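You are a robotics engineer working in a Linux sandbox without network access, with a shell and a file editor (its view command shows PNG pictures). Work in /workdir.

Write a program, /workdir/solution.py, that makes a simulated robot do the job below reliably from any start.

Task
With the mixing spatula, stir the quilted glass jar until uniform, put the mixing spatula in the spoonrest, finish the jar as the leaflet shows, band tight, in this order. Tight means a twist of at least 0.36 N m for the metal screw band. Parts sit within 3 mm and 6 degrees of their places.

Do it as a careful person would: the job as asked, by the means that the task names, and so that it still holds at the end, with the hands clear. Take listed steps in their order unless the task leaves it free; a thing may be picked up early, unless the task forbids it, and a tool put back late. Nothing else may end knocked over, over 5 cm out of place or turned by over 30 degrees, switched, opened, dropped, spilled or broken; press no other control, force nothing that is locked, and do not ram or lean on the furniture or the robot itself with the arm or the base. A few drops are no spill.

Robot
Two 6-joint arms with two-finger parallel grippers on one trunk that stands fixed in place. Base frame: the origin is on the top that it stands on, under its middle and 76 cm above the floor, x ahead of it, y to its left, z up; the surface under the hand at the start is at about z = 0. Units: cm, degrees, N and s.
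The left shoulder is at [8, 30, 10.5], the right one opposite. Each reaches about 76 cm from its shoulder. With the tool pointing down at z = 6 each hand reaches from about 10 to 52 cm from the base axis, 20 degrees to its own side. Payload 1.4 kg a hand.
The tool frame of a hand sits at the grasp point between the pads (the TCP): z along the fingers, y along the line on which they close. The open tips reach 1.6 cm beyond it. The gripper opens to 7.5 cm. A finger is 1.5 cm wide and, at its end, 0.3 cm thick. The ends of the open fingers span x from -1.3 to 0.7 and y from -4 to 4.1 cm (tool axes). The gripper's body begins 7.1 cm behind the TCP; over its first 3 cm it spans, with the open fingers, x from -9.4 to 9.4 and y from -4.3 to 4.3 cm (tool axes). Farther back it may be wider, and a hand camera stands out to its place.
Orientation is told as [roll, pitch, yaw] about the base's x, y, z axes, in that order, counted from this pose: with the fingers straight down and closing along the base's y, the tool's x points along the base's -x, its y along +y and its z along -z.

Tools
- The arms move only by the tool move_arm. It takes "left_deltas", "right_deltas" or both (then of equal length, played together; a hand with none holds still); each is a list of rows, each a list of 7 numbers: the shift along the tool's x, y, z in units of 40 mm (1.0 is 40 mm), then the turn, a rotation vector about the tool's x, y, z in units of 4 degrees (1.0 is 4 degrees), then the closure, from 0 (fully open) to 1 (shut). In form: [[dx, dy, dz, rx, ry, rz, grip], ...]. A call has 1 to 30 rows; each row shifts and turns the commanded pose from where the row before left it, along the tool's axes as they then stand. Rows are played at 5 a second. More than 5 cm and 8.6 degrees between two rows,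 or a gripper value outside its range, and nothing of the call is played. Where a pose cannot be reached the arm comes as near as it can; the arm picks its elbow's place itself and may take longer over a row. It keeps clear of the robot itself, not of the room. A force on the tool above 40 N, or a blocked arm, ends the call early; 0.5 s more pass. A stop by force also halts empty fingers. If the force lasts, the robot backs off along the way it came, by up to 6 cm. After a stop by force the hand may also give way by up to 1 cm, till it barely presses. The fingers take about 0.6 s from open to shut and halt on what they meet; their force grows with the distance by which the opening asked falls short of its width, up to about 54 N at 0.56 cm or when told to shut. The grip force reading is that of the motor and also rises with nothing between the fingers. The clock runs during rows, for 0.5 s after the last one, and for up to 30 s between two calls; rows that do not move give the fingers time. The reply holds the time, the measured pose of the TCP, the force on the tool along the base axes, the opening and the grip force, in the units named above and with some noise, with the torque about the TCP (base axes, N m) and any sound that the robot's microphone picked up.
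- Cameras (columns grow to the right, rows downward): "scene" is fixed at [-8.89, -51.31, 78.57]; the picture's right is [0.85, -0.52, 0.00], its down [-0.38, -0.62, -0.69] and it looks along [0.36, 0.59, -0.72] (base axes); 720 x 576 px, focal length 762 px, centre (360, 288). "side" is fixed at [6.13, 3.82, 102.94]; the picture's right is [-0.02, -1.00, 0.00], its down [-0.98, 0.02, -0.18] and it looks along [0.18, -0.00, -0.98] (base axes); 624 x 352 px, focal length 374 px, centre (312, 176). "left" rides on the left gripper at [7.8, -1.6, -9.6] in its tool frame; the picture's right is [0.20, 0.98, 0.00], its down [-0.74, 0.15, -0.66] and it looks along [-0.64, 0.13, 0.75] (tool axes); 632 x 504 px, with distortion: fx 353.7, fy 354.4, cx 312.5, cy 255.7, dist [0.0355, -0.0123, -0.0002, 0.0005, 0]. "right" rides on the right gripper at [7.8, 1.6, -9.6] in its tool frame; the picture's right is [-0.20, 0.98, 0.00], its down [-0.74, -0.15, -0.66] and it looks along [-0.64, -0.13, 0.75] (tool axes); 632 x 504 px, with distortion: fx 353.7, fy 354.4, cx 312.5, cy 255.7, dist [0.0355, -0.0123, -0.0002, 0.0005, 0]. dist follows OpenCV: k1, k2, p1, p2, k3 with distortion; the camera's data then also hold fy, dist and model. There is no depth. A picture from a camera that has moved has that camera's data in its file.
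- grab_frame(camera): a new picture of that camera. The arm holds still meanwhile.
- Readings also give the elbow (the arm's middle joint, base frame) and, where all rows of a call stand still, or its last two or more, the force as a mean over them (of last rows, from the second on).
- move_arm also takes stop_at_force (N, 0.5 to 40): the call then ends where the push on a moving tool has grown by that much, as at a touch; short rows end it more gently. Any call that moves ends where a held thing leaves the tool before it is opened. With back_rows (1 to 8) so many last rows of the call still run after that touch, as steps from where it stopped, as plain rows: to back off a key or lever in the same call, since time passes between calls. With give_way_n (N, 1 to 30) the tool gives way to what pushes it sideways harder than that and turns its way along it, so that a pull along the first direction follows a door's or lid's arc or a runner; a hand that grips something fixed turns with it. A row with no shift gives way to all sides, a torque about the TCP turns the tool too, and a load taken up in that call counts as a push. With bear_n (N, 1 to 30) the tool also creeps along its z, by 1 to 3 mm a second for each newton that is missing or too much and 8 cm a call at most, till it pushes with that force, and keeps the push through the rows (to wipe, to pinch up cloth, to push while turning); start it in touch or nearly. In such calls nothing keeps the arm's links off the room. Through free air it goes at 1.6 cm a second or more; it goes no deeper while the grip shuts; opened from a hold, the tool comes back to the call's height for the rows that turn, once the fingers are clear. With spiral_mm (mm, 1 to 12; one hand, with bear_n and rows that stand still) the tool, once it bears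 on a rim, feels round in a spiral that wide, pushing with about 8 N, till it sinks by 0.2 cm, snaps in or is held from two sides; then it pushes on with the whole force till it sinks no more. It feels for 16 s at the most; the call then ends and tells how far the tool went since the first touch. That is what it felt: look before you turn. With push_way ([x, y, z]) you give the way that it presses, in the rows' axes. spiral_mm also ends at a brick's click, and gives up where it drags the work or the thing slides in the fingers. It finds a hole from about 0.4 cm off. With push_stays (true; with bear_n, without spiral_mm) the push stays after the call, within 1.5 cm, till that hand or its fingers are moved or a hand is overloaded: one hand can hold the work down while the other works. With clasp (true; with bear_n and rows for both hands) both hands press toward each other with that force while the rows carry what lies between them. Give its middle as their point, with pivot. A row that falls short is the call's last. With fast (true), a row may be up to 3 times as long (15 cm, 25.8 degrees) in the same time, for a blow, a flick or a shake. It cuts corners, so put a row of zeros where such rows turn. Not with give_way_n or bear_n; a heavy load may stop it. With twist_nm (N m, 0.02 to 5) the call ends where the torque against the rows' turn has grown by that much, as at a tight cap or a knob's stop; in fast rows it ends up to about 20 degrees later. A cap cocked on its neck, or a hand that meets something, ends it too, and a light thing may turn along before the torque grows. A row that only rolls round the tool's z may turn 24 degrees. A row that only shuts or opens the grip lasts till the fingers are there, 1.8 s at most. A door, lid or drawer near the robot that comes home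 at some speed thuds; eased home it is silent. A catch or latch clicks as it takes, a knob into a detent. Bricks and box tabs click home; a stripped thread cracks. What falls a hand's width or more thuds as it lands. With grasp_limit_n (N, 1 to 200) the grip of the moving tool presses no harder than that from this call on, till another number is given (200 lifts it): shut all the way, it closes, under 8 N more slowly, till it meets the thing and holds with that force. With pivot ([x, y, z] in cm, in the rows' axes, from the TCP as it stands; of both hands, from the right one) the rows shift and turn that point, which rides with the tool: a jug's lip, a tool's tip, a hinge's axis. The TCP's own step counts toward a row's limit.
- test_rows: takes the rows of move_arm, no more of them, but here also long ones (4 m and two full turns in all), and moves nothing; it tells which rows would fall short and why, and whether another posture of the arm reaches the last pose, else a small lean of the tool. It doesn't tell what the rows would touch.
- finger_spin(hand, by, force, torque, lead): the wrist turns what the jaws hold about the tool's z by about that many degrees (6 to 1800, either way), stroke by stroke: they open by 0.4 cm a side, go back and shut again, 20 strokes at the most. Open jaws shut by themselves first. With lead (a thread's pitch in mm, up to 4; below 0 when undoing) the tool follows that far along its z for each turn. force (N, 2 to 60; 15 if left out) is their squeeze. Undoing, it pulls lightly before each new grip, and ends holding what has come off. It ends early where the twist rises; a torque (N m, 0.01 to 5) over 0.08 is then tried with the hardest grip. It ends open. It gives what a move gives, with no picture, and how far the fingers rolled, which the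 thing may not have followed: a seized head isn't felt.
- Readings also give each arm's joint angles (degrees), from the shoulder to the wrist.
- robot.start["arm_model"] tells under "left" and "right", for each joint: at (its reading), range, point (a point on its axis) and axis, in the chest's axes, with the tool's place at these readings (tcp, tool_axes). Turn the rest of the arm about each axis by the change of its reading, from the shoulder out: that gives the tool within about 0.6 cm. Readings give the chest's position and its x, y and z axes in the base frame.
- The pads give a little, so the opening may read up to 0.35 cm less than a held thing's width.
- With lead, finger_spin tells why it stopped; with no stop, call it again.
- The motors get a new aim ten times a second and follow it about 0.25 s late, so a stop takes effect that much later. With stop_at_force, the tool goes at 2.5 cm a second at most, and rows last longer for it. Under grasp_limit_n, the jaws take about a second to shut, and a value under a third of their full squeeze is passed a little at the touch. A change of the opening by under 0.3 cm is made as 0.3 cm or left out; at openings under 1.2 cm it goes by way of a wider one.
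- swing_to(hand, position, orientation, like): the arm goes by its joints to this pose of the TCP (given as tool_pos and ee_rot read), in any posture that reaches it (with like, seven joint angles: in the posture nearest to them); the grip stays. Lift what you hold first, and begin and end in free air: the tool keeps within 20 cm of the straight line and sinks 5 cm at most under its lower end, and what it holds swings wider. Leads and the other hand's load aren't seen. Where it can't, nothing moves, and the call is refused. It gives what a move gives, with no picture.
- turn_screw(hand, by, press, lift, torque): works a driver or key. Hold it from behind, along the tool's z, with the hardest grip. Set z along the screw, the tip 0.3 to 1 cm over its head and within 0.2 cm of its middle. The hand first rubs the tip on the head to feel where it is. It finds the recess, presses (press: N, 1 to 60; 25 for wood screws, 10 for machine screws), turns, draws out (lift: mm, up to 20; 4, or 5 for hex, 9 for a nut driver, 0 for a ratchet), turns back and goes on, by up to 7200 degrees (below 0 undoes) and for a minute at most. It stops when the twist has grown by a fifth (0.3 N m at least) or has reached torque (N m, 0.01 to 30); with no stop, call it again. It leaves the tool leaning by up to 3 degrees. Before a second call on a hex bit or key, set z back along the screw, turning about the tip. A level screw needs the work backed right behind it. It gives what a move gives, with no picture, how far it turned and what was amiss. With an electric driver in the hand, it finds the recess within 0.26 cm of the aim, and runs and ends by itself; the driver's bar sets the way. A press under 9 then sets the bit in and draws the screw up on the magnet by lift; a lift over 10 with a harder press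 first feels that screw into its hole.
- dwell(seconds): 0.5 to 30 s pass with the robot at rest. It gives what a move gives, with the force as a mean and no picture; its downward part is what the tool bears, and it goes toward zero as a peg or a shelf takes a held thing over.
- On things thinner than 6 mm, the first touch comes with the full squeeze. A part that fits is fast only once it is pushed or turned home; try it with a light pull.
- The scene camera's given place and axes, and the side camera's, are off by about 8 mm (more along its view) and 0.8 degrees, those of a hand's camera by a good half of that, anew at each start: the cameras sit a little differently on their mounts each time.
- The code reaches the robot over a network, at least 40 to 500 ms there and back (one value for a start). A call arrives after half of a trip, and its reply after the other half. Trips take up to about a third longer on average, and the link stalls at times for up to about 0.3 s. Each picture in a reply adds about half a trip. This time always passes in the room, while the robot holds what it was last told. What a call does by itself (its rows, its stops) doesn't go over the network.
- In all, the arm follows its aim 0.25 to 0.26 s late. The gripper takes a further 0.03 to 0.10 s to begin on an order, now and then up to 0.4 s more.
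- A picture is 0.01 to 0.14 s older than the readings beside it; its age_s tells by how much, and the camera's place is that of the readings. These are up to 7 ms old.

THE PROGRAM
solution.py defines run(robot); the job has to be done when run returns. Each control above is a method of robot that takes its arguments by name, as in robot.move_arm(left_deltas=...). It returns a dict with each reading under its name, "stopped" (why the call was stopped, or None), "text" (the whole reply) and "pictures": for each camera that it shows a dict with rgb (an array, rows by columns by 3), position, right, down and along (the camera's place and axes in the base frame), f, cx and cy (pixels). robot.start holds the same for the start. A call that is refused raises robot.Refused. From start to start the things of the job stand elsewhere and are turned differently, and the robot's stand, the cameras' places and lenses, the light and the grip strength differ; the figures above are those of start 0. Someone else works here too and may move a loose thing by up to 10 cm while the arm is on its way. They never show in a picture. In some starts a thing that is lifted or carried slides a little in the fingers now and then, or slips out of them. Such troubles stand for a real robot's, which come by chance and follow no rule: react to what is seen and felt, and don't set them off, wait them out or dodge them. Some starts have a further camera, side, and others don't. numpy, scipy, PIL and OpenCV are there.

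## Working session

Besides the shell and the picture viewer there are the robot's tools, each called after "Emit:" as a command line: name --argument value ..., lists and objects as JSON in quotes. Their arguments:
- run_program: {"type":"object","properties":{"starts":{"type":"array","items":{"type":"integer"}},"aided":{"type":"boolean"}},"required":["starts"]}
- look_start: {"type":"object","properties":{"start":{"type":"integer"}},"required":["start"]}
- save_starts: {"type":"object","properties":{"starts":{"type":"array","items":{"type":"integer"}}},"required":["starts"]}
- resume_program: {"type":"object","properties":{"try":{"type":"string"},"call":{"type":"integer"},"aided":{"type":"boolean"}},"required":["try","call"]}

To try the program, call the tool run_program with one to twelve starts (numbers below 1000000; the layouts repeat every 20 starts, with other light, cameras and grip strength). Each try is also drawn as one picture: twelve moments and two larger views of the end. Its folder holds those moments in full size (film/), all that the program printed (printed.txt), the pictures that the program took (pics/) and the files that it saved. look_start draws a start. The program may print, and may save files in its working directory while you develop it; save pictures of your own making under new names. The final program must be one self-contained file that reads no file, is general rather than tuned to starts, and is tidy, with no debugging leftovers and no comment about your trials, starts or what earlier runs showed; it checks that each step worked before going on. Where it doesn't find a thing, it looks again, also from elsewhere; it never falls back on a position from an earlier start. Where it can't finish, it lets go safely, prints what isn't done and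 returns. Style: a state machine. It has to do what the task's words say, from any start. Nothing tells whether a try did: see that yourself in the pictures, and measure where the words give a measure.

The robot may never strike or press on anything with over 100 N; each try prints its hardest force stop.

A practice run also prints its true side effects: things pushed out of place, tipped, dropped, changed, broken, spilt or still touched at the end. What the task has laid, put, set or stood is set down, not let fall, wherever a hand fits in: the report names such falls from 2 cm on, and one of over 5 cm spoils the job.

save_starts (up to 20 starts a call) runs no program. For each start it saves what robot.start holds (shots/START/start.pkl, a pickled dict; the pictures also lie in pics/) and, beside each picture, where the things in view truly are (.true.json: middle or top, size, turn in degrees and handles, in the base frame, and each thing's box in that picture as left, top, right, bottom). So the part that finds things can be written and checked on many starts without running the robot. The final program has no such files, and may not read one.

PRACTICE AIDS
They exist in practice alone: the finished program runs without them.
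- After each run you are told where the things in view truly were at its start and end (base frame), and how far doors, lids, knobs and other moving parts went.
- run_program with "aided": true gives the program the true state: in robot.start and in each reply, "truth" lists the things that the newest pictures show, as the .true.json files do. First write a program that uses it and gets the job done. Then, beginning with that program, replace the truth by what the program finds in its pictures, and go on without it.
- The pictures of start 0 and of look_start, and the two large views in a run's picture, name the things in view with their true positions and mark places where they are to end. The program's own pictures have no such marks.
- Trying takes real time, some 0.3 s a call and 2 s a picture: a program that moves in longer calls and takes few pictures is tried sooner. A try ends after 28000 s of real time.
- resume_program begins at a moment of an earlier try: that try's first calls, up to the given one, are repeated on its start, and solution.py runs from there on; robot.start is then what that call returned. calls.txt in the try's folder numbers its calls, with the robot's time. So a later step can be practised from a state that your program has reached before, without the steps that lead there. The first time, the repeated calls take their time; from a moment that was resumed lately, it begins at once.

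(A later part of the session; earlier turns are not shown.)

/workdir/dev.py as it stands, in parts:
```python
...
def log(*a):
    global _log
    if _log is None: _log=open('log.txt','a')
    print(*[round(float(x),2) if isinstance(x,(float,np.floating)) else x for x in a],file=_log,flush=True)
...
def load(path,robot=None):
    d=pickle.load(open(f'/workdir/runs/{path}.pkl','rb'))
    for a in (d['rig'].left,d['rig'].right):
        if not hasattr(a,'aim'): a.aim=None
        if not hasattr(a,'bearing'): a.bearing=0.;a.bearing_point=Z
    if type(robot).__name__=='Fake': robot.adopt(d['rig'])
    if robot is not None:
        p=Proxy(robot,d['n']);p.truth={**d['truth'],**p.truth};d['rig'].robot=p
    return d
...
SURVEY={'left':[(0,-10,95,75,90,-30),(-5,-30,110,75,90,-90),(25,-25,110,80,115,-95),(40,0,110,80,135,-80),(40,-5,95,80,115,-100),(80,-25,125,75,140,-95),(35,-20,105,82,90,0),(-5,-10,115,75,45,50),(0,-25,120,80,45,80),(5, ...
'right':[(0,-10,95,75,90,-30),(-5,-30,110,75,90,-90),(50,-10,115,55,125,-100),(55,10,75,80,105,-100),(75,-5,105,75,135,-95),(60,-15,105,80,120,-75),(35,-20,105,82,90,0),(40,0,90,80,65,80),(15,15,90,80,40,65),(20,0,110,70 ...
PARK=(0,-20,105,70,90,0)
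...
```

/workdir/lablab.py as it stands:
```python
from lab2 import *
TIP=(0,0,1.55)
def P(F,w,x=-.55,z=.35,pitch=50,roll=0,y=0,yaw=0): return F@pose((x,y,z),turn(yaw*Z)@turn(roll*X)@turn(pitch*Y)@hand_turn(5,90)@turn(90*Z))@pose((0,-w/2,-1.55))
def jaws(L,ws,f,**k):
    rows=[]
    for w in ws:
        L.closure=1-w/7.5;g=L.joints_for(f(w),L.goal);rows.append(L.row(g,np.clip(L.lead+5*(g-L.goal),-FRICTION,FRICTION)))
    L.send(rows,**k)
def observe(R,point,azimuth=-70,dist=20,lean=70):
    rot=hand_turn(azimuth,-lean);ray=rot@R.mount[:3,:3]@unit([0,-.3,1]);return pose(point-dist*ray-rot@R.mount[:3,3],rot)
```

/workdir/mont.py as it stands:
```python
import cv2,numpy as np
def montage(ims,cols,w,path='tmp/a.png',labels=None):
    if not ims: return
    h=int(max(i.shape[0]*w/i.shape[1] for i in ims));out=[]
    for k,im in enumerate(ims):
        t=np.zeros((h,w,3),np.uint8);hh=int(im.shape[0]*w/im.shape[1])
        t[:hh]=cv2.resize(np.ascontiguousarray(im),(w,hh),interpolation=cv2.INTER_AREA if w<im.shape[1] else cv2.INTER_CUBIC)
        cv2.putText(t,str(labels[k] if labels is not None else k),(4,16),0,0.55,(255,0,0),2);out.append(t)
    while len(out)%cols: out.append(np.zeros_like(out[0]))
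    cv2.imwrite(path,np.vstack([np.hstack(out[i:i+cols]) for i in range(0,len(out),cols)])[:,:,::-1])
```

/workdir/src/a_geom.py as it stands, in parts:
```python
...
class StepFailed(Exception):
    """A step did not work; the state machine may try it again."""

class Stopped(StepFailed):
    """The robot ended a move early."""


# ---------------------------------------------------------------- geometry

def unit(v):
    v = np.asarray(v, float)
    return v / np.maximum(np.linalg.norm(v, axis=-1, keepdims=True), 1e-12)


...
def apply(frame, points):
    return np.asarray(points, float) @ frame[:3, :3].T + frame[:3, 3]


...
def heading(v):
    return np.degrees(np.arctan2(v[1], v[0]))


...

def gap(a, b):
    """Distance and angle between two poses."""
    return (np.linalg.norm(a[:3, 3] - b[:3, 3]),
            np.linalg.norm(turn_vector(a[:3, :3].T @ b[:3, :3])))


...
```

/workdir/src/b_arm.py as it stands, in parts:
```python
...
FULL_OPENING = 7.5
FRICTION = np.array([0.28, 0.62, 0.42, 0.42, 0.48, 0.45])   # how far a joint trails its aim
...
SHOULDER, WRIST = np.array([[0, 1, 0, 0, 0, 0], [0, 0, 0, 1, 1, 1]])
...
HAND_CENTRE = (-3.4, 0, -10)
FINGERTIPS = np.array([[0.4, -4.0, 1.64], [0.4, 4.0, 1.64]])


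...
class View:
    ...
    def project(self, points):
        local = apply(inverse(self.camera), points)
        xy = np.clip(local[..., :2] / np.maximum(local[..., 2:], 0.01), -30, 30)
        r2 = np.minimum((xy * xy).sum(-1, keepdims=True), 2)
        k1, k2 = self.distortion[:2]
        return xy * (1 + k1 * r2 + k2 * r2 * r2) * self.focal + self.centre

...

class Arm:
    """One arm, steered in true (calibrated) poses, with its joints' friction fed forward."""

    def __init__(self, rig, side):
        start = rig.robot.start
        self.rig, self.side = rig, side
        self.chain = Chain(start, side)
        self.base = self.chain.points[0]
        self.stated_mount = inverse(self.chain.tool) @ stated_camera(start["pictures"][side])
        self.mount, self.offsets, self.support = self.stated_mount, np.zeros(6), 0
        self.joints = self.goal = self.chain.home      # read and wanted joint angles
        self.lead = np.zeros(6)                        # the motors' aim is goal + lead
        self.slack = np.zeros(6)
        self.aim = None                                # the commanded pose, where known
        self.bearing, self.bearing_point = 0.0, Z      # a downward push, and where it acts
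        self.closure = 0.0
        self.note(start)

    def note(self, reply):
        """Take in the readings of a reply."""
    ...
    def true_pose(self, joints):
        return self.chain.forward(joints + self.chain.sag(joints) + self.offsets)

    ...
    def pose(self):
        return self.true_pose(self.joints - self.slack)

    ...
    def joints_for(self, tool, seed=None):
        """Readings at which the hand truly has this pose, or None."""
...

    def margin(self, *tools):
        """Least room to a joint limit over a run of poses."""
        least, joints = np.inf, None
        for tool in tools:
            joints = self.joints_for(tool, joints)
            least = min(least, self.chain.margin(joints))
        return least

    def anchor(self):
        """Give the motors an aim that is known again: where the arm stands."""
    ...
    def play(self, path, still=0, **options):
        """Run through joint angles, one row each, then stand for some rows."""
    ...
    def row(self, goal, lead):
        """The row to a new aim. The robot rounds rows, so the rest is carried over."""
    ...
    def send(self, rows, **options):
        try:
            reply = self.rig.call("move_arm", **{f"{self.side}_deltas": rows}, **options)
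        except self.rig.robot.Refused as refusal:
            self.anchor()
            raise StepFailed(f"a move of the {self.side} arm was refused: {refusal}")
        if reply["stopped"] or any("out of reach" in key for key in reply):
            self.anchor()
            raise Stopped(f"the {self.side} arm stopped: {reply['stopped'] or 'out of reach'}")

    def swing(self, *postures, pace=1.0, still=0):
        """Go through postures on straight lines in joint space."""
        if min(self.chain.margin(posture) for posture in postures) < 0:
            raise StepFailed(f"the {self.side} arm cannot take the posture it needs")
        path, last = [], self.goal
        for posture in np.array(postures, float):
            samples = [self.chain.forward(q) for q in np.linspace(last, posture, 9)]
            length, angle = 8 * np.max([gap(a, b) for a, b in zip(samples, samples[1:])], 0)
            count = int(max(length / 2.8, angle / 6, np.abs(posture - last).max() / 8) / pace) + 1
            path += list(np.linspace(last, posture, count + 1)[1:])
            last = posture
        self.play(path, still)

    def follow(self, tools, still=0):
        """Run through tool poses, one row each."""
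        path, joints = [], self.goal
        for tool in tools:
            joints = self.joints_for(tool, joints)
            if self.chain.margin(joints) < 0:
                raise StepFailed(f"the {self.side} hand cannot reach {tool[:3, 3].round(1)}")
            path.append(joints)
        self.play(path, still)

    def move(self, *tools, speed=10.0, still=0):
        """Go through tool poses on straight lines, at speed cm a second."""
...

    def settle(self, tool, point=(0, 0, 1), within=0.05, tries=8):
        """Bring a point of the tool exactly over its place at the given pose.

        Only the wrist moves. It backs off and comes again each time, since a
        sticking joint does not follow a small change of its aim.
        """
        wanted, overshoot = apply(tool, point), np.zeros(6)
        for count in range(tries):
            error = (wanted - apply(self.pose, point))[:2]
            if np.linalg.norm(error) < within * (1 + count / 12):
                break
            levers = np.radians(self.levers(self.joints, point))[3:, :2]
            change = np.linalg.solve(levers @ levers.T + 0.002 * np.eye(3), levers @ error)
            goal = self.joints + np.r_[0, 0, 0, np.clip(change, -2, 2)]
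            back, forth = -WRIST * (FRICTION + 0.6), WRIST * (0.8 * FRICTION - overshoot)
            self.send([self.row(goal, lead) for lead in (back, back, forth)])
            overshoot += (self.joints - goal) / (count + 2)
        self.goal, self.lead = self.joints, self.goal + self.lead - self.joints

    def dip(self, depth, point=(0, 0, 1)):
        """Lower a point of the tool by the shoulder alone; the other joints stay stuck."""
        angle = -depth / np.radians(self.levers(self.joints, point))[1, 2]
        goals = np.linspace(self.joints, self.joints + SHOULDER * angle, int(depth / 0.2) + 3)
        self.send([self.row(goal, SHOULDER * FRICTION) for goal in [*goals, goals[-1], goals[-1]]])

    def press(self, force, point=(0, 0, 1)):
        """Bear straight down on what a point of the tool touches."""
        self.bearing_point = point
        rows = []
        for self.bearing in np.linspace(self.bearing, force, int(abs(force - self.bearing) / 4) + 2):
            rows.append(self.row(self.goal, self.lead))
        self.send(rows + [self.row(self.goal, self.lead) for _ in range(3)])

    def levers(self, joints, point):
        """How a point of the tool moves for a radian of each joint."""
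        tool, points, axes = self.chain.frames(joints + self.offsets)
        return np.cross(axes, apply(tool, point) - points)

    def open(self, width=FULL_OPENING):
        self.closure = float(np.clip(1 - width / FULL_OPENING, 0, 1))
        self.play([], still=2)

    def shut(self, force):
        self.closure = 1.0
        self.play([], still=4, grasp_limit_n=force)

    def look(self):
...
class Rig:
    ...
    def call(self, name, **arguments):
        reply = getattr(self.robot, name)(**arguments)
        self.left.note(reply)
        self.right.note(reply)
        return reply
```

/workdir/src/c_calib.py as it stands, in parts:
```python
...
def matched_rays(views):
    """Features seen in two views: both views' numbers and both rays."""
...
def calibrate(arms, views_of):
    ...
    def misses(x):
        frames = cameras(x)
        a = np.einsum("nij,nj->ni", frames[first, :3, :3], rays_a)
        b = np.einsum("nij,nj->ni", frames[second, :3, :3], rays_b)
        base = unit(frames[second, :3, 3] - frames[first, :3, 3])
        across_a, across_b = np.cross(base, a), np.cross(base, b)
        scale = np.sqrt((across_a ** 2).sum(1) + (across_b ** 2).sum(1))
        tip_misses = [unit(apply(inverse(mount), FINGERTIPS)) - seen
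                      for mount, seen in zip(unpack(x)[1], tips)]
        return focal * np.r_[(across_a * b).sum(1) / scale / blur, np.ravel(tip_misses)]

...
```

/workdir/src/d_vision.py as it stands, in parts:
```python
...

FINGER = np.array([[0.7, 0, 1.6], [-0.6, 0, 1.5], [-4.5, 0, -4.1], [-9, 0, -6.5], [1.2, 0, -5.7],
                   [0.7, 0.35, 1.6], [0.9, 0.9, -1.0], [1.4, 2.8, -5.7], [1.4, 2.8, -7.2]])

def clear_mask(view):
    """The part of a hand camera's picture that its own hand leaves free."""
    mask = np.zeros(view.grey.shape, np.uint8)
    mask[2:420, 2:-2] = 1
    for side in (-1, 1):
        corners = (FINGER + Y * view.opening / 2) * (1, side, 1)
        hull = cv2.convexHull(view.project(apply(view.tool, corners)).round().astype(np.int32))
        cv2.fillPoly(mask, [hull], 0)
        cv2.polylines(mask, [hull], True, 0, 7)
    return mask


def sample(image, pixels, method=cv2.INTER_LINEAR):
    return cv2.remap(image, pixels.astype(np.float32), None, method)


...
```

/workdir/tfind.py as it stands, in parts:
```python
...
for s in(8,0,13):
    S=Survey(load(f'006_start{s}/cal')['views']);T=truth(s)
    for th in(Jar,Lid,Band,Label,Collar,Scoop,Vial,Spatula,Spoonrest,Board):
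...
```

```bash
cd /workdir && for r in 006 007 009 017 024 028; do echo "=== $r"; cat runs/${r}_start8/solution.py | cut -c1-260; done
```

```text
=== 006
import sys; sys.path.insert(0,'/workdir')
from dev import *
def run(robot):
    robot=Proxy(robot);rig=Rig(robot);V={}
    for arm in (rig.left,rig.right):
        arm.anchor();V[arm]=[]
        arm.swing((0,15,70,80,90,0))
        for q in SURVEY[arm.side]:
            arm.swing(q,still=2);V[arm].append(arm.look())
        arm.swing(PARK)
    tm=calibrate([rig.left,rig.right],V)
    for arm in V: log(arm.support,arm.offsets,(inverse(arm.stated_mount)@arm.mount)[:3,3])
    log(tm)
    save('cal',rig,views=V[rig.left]+V[rig.right])
    rng=np.random.default_rng(0)
    for arm,yaw in((rig.left,-50),(rig.right,50)):
        arm.swing(arm.joints_for(pose([17,0,16],hand_turn(yaw))))
        for k in range(8):
            arm.move(pose(np.array([17,0,6])+rng.uniform(-1.5,1.5,3),hand_turn(yaw+rng.uniform(-8,8),rng.uniform(0,10))),speed=5)
            e=[gap(arm.pose,arm.target)[0]]
            for i in range(6): arm.settle(0.04,tries=1);e.append(gap(arm.pose,arm.target)[0])
            log(np.array(e),gap(arm.pose,arm.target)[1])
        for op,lean in((7.5,0),(0,0),(0,-15),(0,20),(0,40)):
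            arm.open(op);arm.move(pose([18,0,2.6],hand_turn(yaw,lean)));arm.shift([0,0,-1.7],speed=1.5,still=3)
            log(arm.side,op,lean,arm.pose[:3,3],arm.force);arm.shift([0,0,3])
        arm.move(pose([17,0,16],hand_turn(yaw)));arm.swing(PARK)
=== 007
import sys; sys.path.insert(0,'/workdir')
from dev import *
def run(robot):
    d=load('006_start8/cal',robot);rig=d['rig'];R=rig.robot;arm=rig.right;L=rig.left
    ims=[];V=[]
    def snap(a): v=a.look();V.append(v);ims.append(v.rgb);log(len(ims)-1,R.say('spatula','quilted'),'tcp',arm.pose[:3,3],'w',arm.opening,'F',arm.force)
    try:
        sp=level([24.7,-13.4,0.25],-8);lam=25
        g=pose(apply(sp,[-6.5,0,0])*[1,1,0]+[0,0,1.68],hand_turn(-8,lam))
        arm.open(4)
        arm.swing(arm.joints_for(shifted(g,[0,0,12])),still=2);snap(arm)
        arm.move(shifted(g,[0,0,2]),still=2);snap(arm)
        arm.move(g,speed=3);arm.settle(0.1);snap(arm)
        arm.shut(54);snap(arm)
        arm.shift([0,0,12]);snap(arm)
        hold=inverse(g)@sp
        up=pose([31.1,5.1,26.5],hand_turn(-60,lam-90))
        q=arm.joints_for(up,np.array([31,26,72,79,25,93.]));log(q,arm.goal)
        tipl=apply(hold,[8.75,0,0]);log('tip',tipl,apply(up,tipl))
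        up=shifted(up,(np.array([31.1,5.1,11.5])-apply(up,tipl)))
        q=arm.joints_for(up,q);log(q,up[:3,3])
        mid=arm.joints_for(shifted(up,[0,-14,0]),q);log(mid)
        for a in np.linspace(arm.goal,mid,8): log(apply(arm.true_pose(a),tipl),arm.true_pose(a)[:3,3])
        L.swing(L.joints_for(pose([28,14,16],hand_turn(-70,25))),still=2)
        snap(L)
        save('held',rig,hold=hold,up=up,mid=mid,tipl=tipl,V=V)
    finally: montage(ims,3,480,'m.png')
=== 009
import sys; sys.path.insert(0,'/workdir')
from dev import *
from meas import upright
def run(robot):
    d=load('007_start8/held',robot);rig=d['rig'];R=rig.robot;arm=rig.right;L=rig.left
    ims=[];V=[];up=d['up'];tipl=d['tipl']
    def snap(a): v=a.look();V.append(v);ims.append(upright(v,[31.1,5.1],6,(-2,18),25));log(len(ims)-1,R.say('spatula','quilted'),'tip',apply(arm.pose,tipl),'w',arm.opening,'F',arm.force)
    try:
        L.swing(L.joints_for(pose([23,15,9],hand_turn(-50,45))),still=2)
        arm.shift([0,0,5]);q=arm.joints_for(up,np.array([31,26,72,79,25,93.]))
        arm.swing(q-[18,0,0,0,0,0],q,still=2);snap(L)
        arm.shift([0,0,-5],speed=3,still=2);snap(L)
        arm.shift([0,0,-5],speed=3,still=2);snap(L)
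        c=arm.target
        save('in',rig,c=c,**{k:d[k] for k in ('hold','up','mid','tipl')})
        for k in range(9):
            arm.follow([shifted(c,1.3*min(1,(i+1)/3)*direction(i*24)) for i in range(30)]);snap(L)
        arm.move(c);arm.shift([0,0,10],speed=3);snap(L)
        save('out',rig,c=c,V=V,**{k:d[k] for k in ('hold','up','mid','tipl')})
    finally: montage(ims,7,220,'m.png')
=== 017
import sys; sys.path.insert(0,'/workdir')
from meas import *
def run(robot):
    d=load('006_start8/cal',robot);rig=d['rig'];R=rig.robot;L=rig.left;O=rig.right
    ims=[];V={}
    def st(tag): log(tag,R.say('flat metal lid','quilted','band'),'tcp',L.pose[:3,3],'w',L.opening,'F',L.force,'T',L.torque)
    def see(tag,E,F,sp,a=L):
        v=a.look();V[tag]=v;G,s=fit_edges(E,F,[v],sp);ims.append(overlay(v,E,G,360));log(len(ims)-1,tag,G[:3,3],round(tilt_of(G),1),s);st('   ');return G
    try:
        L.anchor();O.anchor();jar=level([31.1,5.1,0])
        for k,(yaw,el) in enumerate(((-115,45),(-80,45),(-45,50),(-10,50),(25,45))):
            T=view_pose(L,[31.1,5.1,6.5],direction(yaw)*np.cos(np.radians(el))-Z*np.sin(np.radians(el)),22,yaw,(0,-.2));q=L.joints_for(T);log(T[:3,3],q)
            L.swing(q,still=2);see('jar%d'%k,JAR,jar,[.4,.4,.3,0,0,0])
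        jar,s=fit_edges(JAR,jar,list(V.values()),[.4,.4,.3,0,0,0]);log('jar',jar[:3,3],s)
        lid=level([26,14.8,2.2]);H=hand_turn(10,0)
        L.swing(L.joints_for(pose(lid[:3,3]+11*Z,H)));L.move(pose(lid[:3,3]+4*Z+2*direction(10),H),still=2);lid=see('lid0',LID,lid,[.4,.4,.3,0,0,0])
        L.move(pose(lid[:3,3]+2.2*Z,H),speed=4,still=2);lid=see('lid1',LID,lid,[.2,.2,.2,0,0,0])
        L.move(pose(lid[:3,3]+.8*Z,H),speed=2);L.settle(.08);see('lid2',LID,lid,[.2,.2,.2,2,2,0])
        L.shut(20);lid=see('lid3',LID,lid,[.2,.2,.2,2,2,0]);hold=inverse(L.pose)@lid
        L.shift([0,0,10]);hold=inverse(L.pose)@see('lid4',LID,L.pose@hold,[.2,.2,.2,4,4,0]);log('hold',hold[:3,3])
        top=level(jar[:3,3]+10.3*Z)
        L.move(shifted(top,1.5*Z)@inverse(hold),speed=6,still=2);see('lid5',LID,L.pose@hold,[.2,.2,.2,4,4,0])
        O.swing(O.joints_for(pose([24,-12,9],hand_turn(65,55))),still=2);see('o0',JAR,jar,[.4,.4,.3,0,0,0],O)
        save('lidheld',rig,V=V,hold=hold,jar=jar)
        L.move(shifted(top,.3*Z)@inverse(hold),speed=2);L.settle(.06);see('o1',JAR,jar,[.4,.4,.3,0,0,0],O)
        L.shift([0,0,-.9],speed=1,still=3);see('lid6',LID,L.pose@hold,[.2,.2,.2,4,4,0])
        L.open();L.shift([0,0,3],speed=3,still=2);top=see('lid7',LID,top,[.2,.2,.2,4,4,0]);see('o2',JAR,jar,[.4,.4,.3,0,0,0],O)
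        save('lidon',rig,V=V,top=top,jar=jar)
        band=level([28.5,24.9,0]);H=hand_turn(-20,0)
        L.move(pose(band[:3,3]+13*Z,H),pose(band[:3,3]+6*Z+2*direction(-20),H),still=2);band=see('band0',BAND,band,[.4,.4,.3,0,0,0])
        L.move(pose(band[:3,3]+3.7*Z,H),speed=4,still=2);band=see('band1',BAND,band,[.2,.2,.2,0,0,0])
        L.move(pose(band[:3,3]+3.4*Z,H),speed=2);L.settle(.08);L.shift([0,0,-1.3],speed=2,still=2);see('band2',BAND,band,[.2,.2,.2,0,0,0])
        L.shut(40);band=see('band3',BAND,band,[.2,.2,.2,1,1,0]);hold=inverse(L.pose)@band
        L.shift([0,0,11.5]);hold=inverse(L.pose)@see('band4',BAND,L.pose@hold,[.2,.2,.2,2,2,0]);log('hold',hold[:3,3])
        L.move(level(top[:3,3]+1*Z)@inverse(hold),speed=6,still=2);see('band5',LID,top,[.2,.2,.2,1,1,0])
        save('bandheld',rig,V=V,hold=hold,jar=jar,top=top)
    finally: montage(ims,6,260,'m.png')
=== 024
import sys; sys.path.insert(0,'/workdir')
from lab2 import *
def run(robot):
    with Lab(robot,'018_start8/bandheld',('flat','quilted','band')) as b:
        L,O=b.L,b.O;hold,top,V=b.d['hold'],b.d['top'],b.d['V']
        top=fit_edges(LID,top,[V['c']],[.2,.2,.2,0,0,0])[0];v=V['band4'];hold=inverse(v.tool)@fit_edges(BAND,v.tool@hold,[v],[.2,.2,.2,0,0,0])[0];pt=hold[:3,3];log(top[:3,3],pt)
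        def obs(t): v=O.look();b.ims.append(upright(v,top[:2,3],5,(4,14),30));b.st('%d %s z%.2f'%(len(b.ims)-1,t,apply(L.pose,pt)[2]-top[2,3]))
        def B(th,rim,depth): return level(top[:3,3],40)@pose((-rim,0,-depth),turn(-th*Y))@pose((3.45,0,0))@inverse(hold)
        L.move(shifted(L.target,2*Z),B(15,3.8,-1.5),B(15,3.8,.45),speed=3,still=1);obs('low')
        L.move(B(15,3.2,.45),speed=1,still=1);obs('hook')
        L.move(B(7,3.2,.5),B(0,3.25,.5),speed=1,still=1);obs('level')
        L.move(B(0,3.45,.6),speed=1,still=1);obs('centre')
        L.dip(.8,pt);obs('dip')
        if apply(L.pose,pt)[2]>top[2,3]-.15: return
        L.goal=L.joints;L.press(5,pt);obs('press')
        b.save('bandon',hold=hold,top=top)
        for k in range(4):
            L.move(level(np.r_[top[:2,3],apply(L.pose,pt)[2]-.05],10-30*k)@inverse(hold),speed=8,still=3);obs('turn %.1f'%(L.joints-L.goal)[5])
        b.save('turned',hold=hold,top=top)
=== 028
import sys; sys.path.insert(0,'/workdir')
from lab2 import *
def run(robot):
    with Lab(robot,'024_start8/bandon',('quilted','band')) as b:
        L,O=b.L,b.O;hold,top,V=b.d['hold'],b.d['top'],b.d['V'];pt=hold[:3,3]
        def obs(t,show=False):
            v=O.look()
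            if show: b.ims.append(upright(v,top[:2,3],5,(-1,14),20))
            b.st('%d %s z%.2f'%(len(b.ims)-1,t,apply(L.pose,pt)[2]-top[2,3]))
        def at(z,yaw,off=0): return level(np.r_[top[:2,3],z]+off*direction(yaw),yaw)@inverse(hold)
        z=apply(L.pose,pt)[2]
        for s in range(2):
            L.press(15,pt)
            L.move(*[at(z-.635*k*50/360,40-50*k) for k in (1,2,3)],speed=8,still=2);obs('stroke',1)
            z-=.635*150/360
            L.press(0,pt)
            L.move(*[at(z+.6,y) for y in np.linspace(-110,40,4)],speed=6,still=1);obs('back',1)
            L.move(at(z,40),speed=2,still=1);obs('down')
        L.press(15,pt)
        b.save('third',hold=hold,top=top,z=z)
        yaw=40;f=15
        for k in range(12):
            yaw-=(40 if k<2 else 10)
            L.move(at(apply(L.pose,pt)[2]-.02,yaw),speed=4,still=3);obs('turn %d lag %.1f'%(yaw,(L.joints-L.goal)[5]),k%4==1)
            if L.torque[2]>.12 and f<35: f+=10;L.press(f,pt)
```

```bash
cd /workdir
python3 - <<'EOF'
import re
p='/workdir/src/a_geom.py';s=open(p).read()
s=s.replace('''class Stopped(StepFailed):
    """The robot ended a move early."""


''','''def require(condition, complaint):
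    if not condition:
        raise StepFailed(complaint)


''')
s=s.replace('''def gap(a, b):''','''def yaw_of(frame):
    return heading(frame[:3, 0])


def apart(a, b):
    """Level distance between two poses."""
    return np.linalg.norm(a[:2, 3] - b[:2, 3])


def gap(a, b):''')
open(p,'w').write(s)

p='/workdir/src/d_vision.py';s=open(p).read()
fing=s[s.index('FINGER = '):s.index('def clear_mask')]
s=s.replace(fing,'')
open(p,'w').write(s)

p='/workdir/src/b_arm.py';s=open(p).read()
s=s.replace('''FINGERTIPS = np.array([[0.4, -4.0, 1.64], [0.4, 4.0, 1.64]])
''','''TIP = 1.55 * Z                       # the point between the fingers' ends
FINGERTIPS = np.array([[0.4, -4.0, 1.64], [0.4, 4.0, 1.64]])
'''+fing.rstrip()+'''
PALM = np.array(list(itertools.product((-10.3, -6, -2, 1.5), (-4.3, 0, 4.3), (-7, -8.7))))
CAMERA_BODY = np.array(list(itertools.product((-1.4, 1.4), (-1.4, 1.4), (-2.6, 0.2))))
HEADROOM = 13.0                      # hands travel above this height
PARKED = np.array([0, -20, 105, 70, 90, 0.0])
''')
s=s.replace('''class Arm:
''','''def tips_at(position, rotation):
    """The tool pose with the fingers' ends at a position."""
    return pose(position, rotation) @ pose(-TIP)


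class Arm:
''')
s=s.replace('''        self.closure = 0.0
        self.note(start)''','''        self.closure = 0.0
        self.held, self.hold = None, np.eye(4)         # what it grips, and its pose in the hand
        self.note(start)''')
s=s.replace('''        if reply["stopped"] or any("out of reach" in key for key in reply):
            self.anchor()
            raise Stopped(f"the {self.side} arm stopped: {reply['stopped'] or 'out of reach'}")
''','''        stopped = reply["stopped"] or any("out of reach" in key for key in reply)
        if stopped:
            self.anchor()
        if self.held and self.opening < 0.4 * self.held.width:
            lost, self.held = self.held, None
            raise StepFailed(f"the {lost.name} slipped out of the hand")
        require(not stopped, f"the {self.side} arm stopped: {reply['stopped'] or 'out of reach'}")
''')
s=s.replace('''        if min(self.chain.margin(posture) for posture in postures) < 0:
            raise StepFailed(f"the {self.side} arm cannot take the posture it needs")
        path, last''','''        path, last''')
s=s.replace('''    def follow(self, tools, still=0):
        """Run through tool poses, one row each."""
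        path, joints = [], self.goal
        for tool in tools:
            joints = self.joints_for(tool, joints)
            if self.chain.margin(joints) < 0:
                raise StepFailed(f"the {self.side} hand cannot reach {tool[:3, 3].round(1)}")
            path.append(joints)
        self.play(path, still)
''','''    def outline(self, opening):
        """Points on the surface of the hand, in the tool's frame."""
        finger = FINGER + Y * opening / 2
        finger = np.array([(a + b) / 2 for a, b in itertools.combinations_with_replacement(finger, 2)])
        return np.vstack([finger, finger * (1, -1, 1), PALM, apply(self.mount, CAMERA_BODY)])

    def raised(self, joints):
        """A posture with its shoulder lifted till the hand and its load have headroom."""
        points = self.outline(FULL_OPENING * (1 - self.closure))
        if self.held:
            points = np.vstack([points, apply(self.hold, self.held.corners())])
        while (apply(self.true_pose(joints), points)[:, 2].min() < HEADROOM
               and joints[1] > self.chain.low[1] + 2):
            joints = joints - SHOULDER
        return joints

    def travel(self, posture, still=1):
        """Go to a posture over all that stands on the table."""
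        way = [self.raised(joints) for joints in np.linspace(self.goal, posture, 7)]
        self.swing(*way, posture, still=still)

    def follow(self, tools, still=0):
        """Run through tool poses, one row each."""
        path = [self.goal]
        for tool in tools:
            path.append(self.posture(tool, path[-1]))
        self.play(path[1:], still)
''')
s=s.replace('''    def margin(self, *tools):''','''    def posture(self, tool, seed=None):
        joints = self.joints_for(tool, seed)
        require(self.chain.margin(joints) >= 0,
                f"the {self.side} hand cannot reach {tool[:3, 3].round(1)}")
        return joints

    def bearing_of(self, frame):
        return heading(frame[:3, 3] - self.base)

    def margin(self, *tools):''')
s=s.replace('self.bearing_point','self.push_point').replace('self.bearing,','self.push,').replace('self.bearing ','self.push ').replace('self.bearing)','self.push)')
s=s.replace('''self.push, self.push_point = 0.0, Z      #''','''self.push, self.push_point = 0.0, TIP          #''')
s=s.replace('point=(0, 0, 1)','point=TIP')
s=s.replace('''        self.send([self.row(goal, SHOULDER * FRICTION) for goal in [*goals, goals[-1], goals[-1]]])
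''','''        self.send([self.row(goal, SHOULDER * FRICTION) for goal in [*goals, goals[-1], goals[-1]]])
        self.goal = self.joints

    def land(self, tool, height, point=TIP, within=0.07):
        """Come down exactly on a pose from a height over it; tells how much too high it ends."""
        joints = self.posture(tool, self.goal)
        above = self.true_pose(joints + SHOULDER * height / np.radians(self.levers(joints, point))[1, 2])
        self.move(above, speed=4)
        self.settle(above, point, within)
        self.dip(max(0, apply(self.pose, point)[2] - apply(tool, point)[2]), point)
        return apply(self.pose, point)[2] - apply(tool, point)[2]
''')
s=s.replace('''    def open(self, width=FULL_OPENING):
        self.closure = float(np.clip(1 - width / FULL_OPENING, 0, 1))
        self.play([], still=2)

    def shut(self, force):
        self.closure = 1.0
        self.play([], still=4, grasp_limit_n=force)
''','''    def preset(self, width=FULL_OPENING):
        """Give the fingers an opening during the next move."""
        self.closure, self.held = float(np.clip(1 - width / FULL_OPENING, 0, 1)), None

    def open(self, width=FULL_OPENING):
        self.preset(width)
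        self.play([], still=2)

    def shut(self, force):
        self.closure = 1.0
        self.play([], still=4, grasp_limit_n=force)

    def one_sided(self, widths, finger, **options):
        """Run through openings while the finger on that side (1 or -1) stays where it is."""
        start, rows = self.target @ pose(finger * Y * FULL_OPENING * (1 - self.closure) / 2), []
        for width in widths:
            self.preset(width)
            goal = self.posture(start @ pose(-finger * Y * width / 2), self.goal)
            rows.append(self.row(goal, np.clip(self.lead + 5 * (goal - self.goal), -FRICTION, FRICTION)))
        self.send(rows, **options)
''')
s=s.replace('''        self.right.note(reply)
        return reply
''','''        self.right.note(reply)
        return reply

    def feel(self):
        """Take force readings at rest."""
        self.call("dwell", seconds=0.6)

''')
open(p,'w').write(s)
EOF
grep -n "bearing\|push" src/b_arm.py
```

```text
130:        self.push, self.push_point = 0.0, TIP          # a downward push, and where it acts
178:    def bearing_of(self, frame):
200:        self.goal, self.lead, self.push = joints, np.zeros(6), 0.0
222:        torques = self.levers(goal, self.push_point) @ Z * -self.push / 100
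334:        self.push_point = point
336:        for self.push in np.linspace(self.push, force, int(abs(force - self.push) / 4) + 2):
```

```bash
cd /workdir && python3 - <<'EOF'
p='/workdir/dev.py';s=open(p).read()
s=s.replace("if not hasattr(a,'bearing'): a.bearing=0.;a.bearing_point=Z","if not hasattr(a,'push'): a.push=0.;a.push_point=TIP;a.held=None;a.hold=np.eye(4)")
open(p,'w').write(s)
EOF
cat > t.py <<'EOF'
from dev import *
from scipy.spatial import cKDTree
def solid_points(views):
    first, second, rays_a, rays_b, _ = matched_rays(views)
    frames = np.array([view.camera for view in views])
    a = np.einsum("nij,nj->ni", frames[first, :3, :3], rays_a)
    b = np.einsum("nij,nj->ni", frames[second, :3, :3], rays_b)
    base, normal = frames[second, :3, 3] - frames[first, :3, 3], np.cross(a, b)
    reach = (np.cross(base, b) * normal).sum(1) / (normal ** 2).sum(1)
    sound = (np.abs((base * unit(normal)).sum(1)) < 0.08) & (np.linalg.norm(normal, axis=1) > 0.15) & (reach > 8)
    points = (frames[first, :3, 3] + reach[:, None] * a)[sound]
    return points[cKDTree(points).query(points, [4])[0][:, 0] < 1]
ims=[]
for s in(8,0,13):
    d=load(f'006_start{s}/cal');t=time.time();P=solid_points(d['views']);print(len(P),time.time()-t)
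    im=np.full((560,880,3),255,np.uint8)
    for p in P[np.argsort(P[:,2])]:
        if p[2]<1.2: c=(200,200,200)
        else: c=tuple(int(x) for x in cv2.applyColorMap(np.uint8([[min(255,p[2]*20)]]),cv2.COLORMAP_TURBO)[0,0][::-1])
        cv2.circle(im,(int((60-p[1])*8),int((62-p[0])*8)),3,c,-1)
    for x in range(0,60,10):
        for y in range(-40,60,10): cv2.putText(im,f'.{x},{y}',((60-y)*8,(62-x)*8),0,.35,(0,0,0))
    ims.append(im)
    rig=d['rig']
    for a in(rig.left,rig.right): print([round(apply(a.true_pose(np.array(q,float)),a.outline(7.5))[:,2].min()) for q in SURVEY[a.side]+[PARK]],a.true_pose(np.array(PARK,float))[:3,3])
montage(ims[:2],2,760)
EOF
python3 t.py
```

```text
5005 2.6649913787841797
[18, 18, 20, 16, 21, 18, 17, 16, 19, 22, 18, 17, 20, 21, 18] [28.77 29.93 19.61]
[18, 18, 16, 21, 20, 20, 17, 20, 16, 15, 19, 18, 18, 21, 18] [ 28.17 -30.25  19.36]
4386 3.133363962173462
[18, 18, 21, 15, 21, 18, 17, 15, 19, 21, 17, 16, 20, 20, 18] [28.88 30.51 19.44]
[18, 19, 17, 21, 20, 20, 17, 19, 16, 15, 19, 18, 18, 21, 18] [ 29.35 -30.21  19.69]
3522 3.2871251106262207
[18, 19, 20, 16, 21, 18, 17, 16, 19, 22, 18, 18, 21, 21, 18] [29.89 29.09 20.06]
[18, 17, 15, 20, 19, 19, 17, 20, 16, 15, 18, 17, 19, 21, 17] [ 27.66 -30.64  18.83]
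```

View /workdir/tmp/a.png

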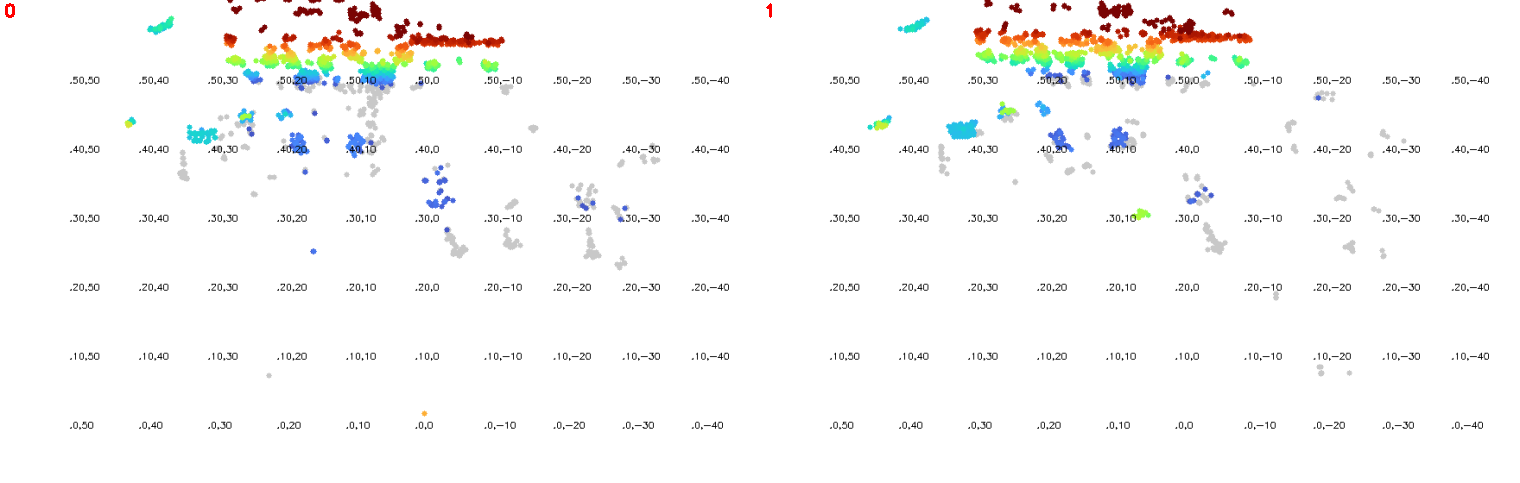

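```bash
cd /workdir && cat > t.py <<'EOF'
from dev import *
def bare(views):
    count=np.zeros(PLAN.shape[:2]);seen=count.copy()
    for view in views:
        pixels=view.project(PLAN);mask=clear_mask(view)
        image=cv2.GaussianBlur(np.log(view.rgb+np.float32(25)),(0,0),1)
        col=sample(image,pixels);m=sample(mask,pixels,cv2.INTER_NEAREST)>0
        ref=np.median(col[m&(PLAN[...,0]<40)],0)
        d=col-ref;l=d.mean(2);c=np.linalg.norm(d-l[...,None],axis=2)
        rough=ndimage.maximum_filter(l,5)-ndimage.minimum_filter(l,5)
        count+=m&(np.abs(l)<.35)&(c<.05)&(rough<.1);seen+=m
    return count,seen
ims=[]
for s in(8,0,13):
    d=load(f'006_start{s}/cal');t=time.time();c,n=bare(d['views']);print(time.time()-t)
    im=np.dstack([np.clip(c*80,0,255),np.clip(c*80,0,255),np.clip(n*60,0,255)]).astype(np.uint8)[::-1,::-1].copy()
    for x,y in((26,34.5),(33.5,41.5),(28.5,24.9),(31.1,5.1)): cv2.circle(im,(int((46-y)*5),int((58-x)*5)),3,(255,0,0),-1)
    ims.append(im)
montage(ims,3,500)
EOF
python3 t.py
```

```text
0.5576598644256592
0.5351929664611816
0.5220298767089844
```

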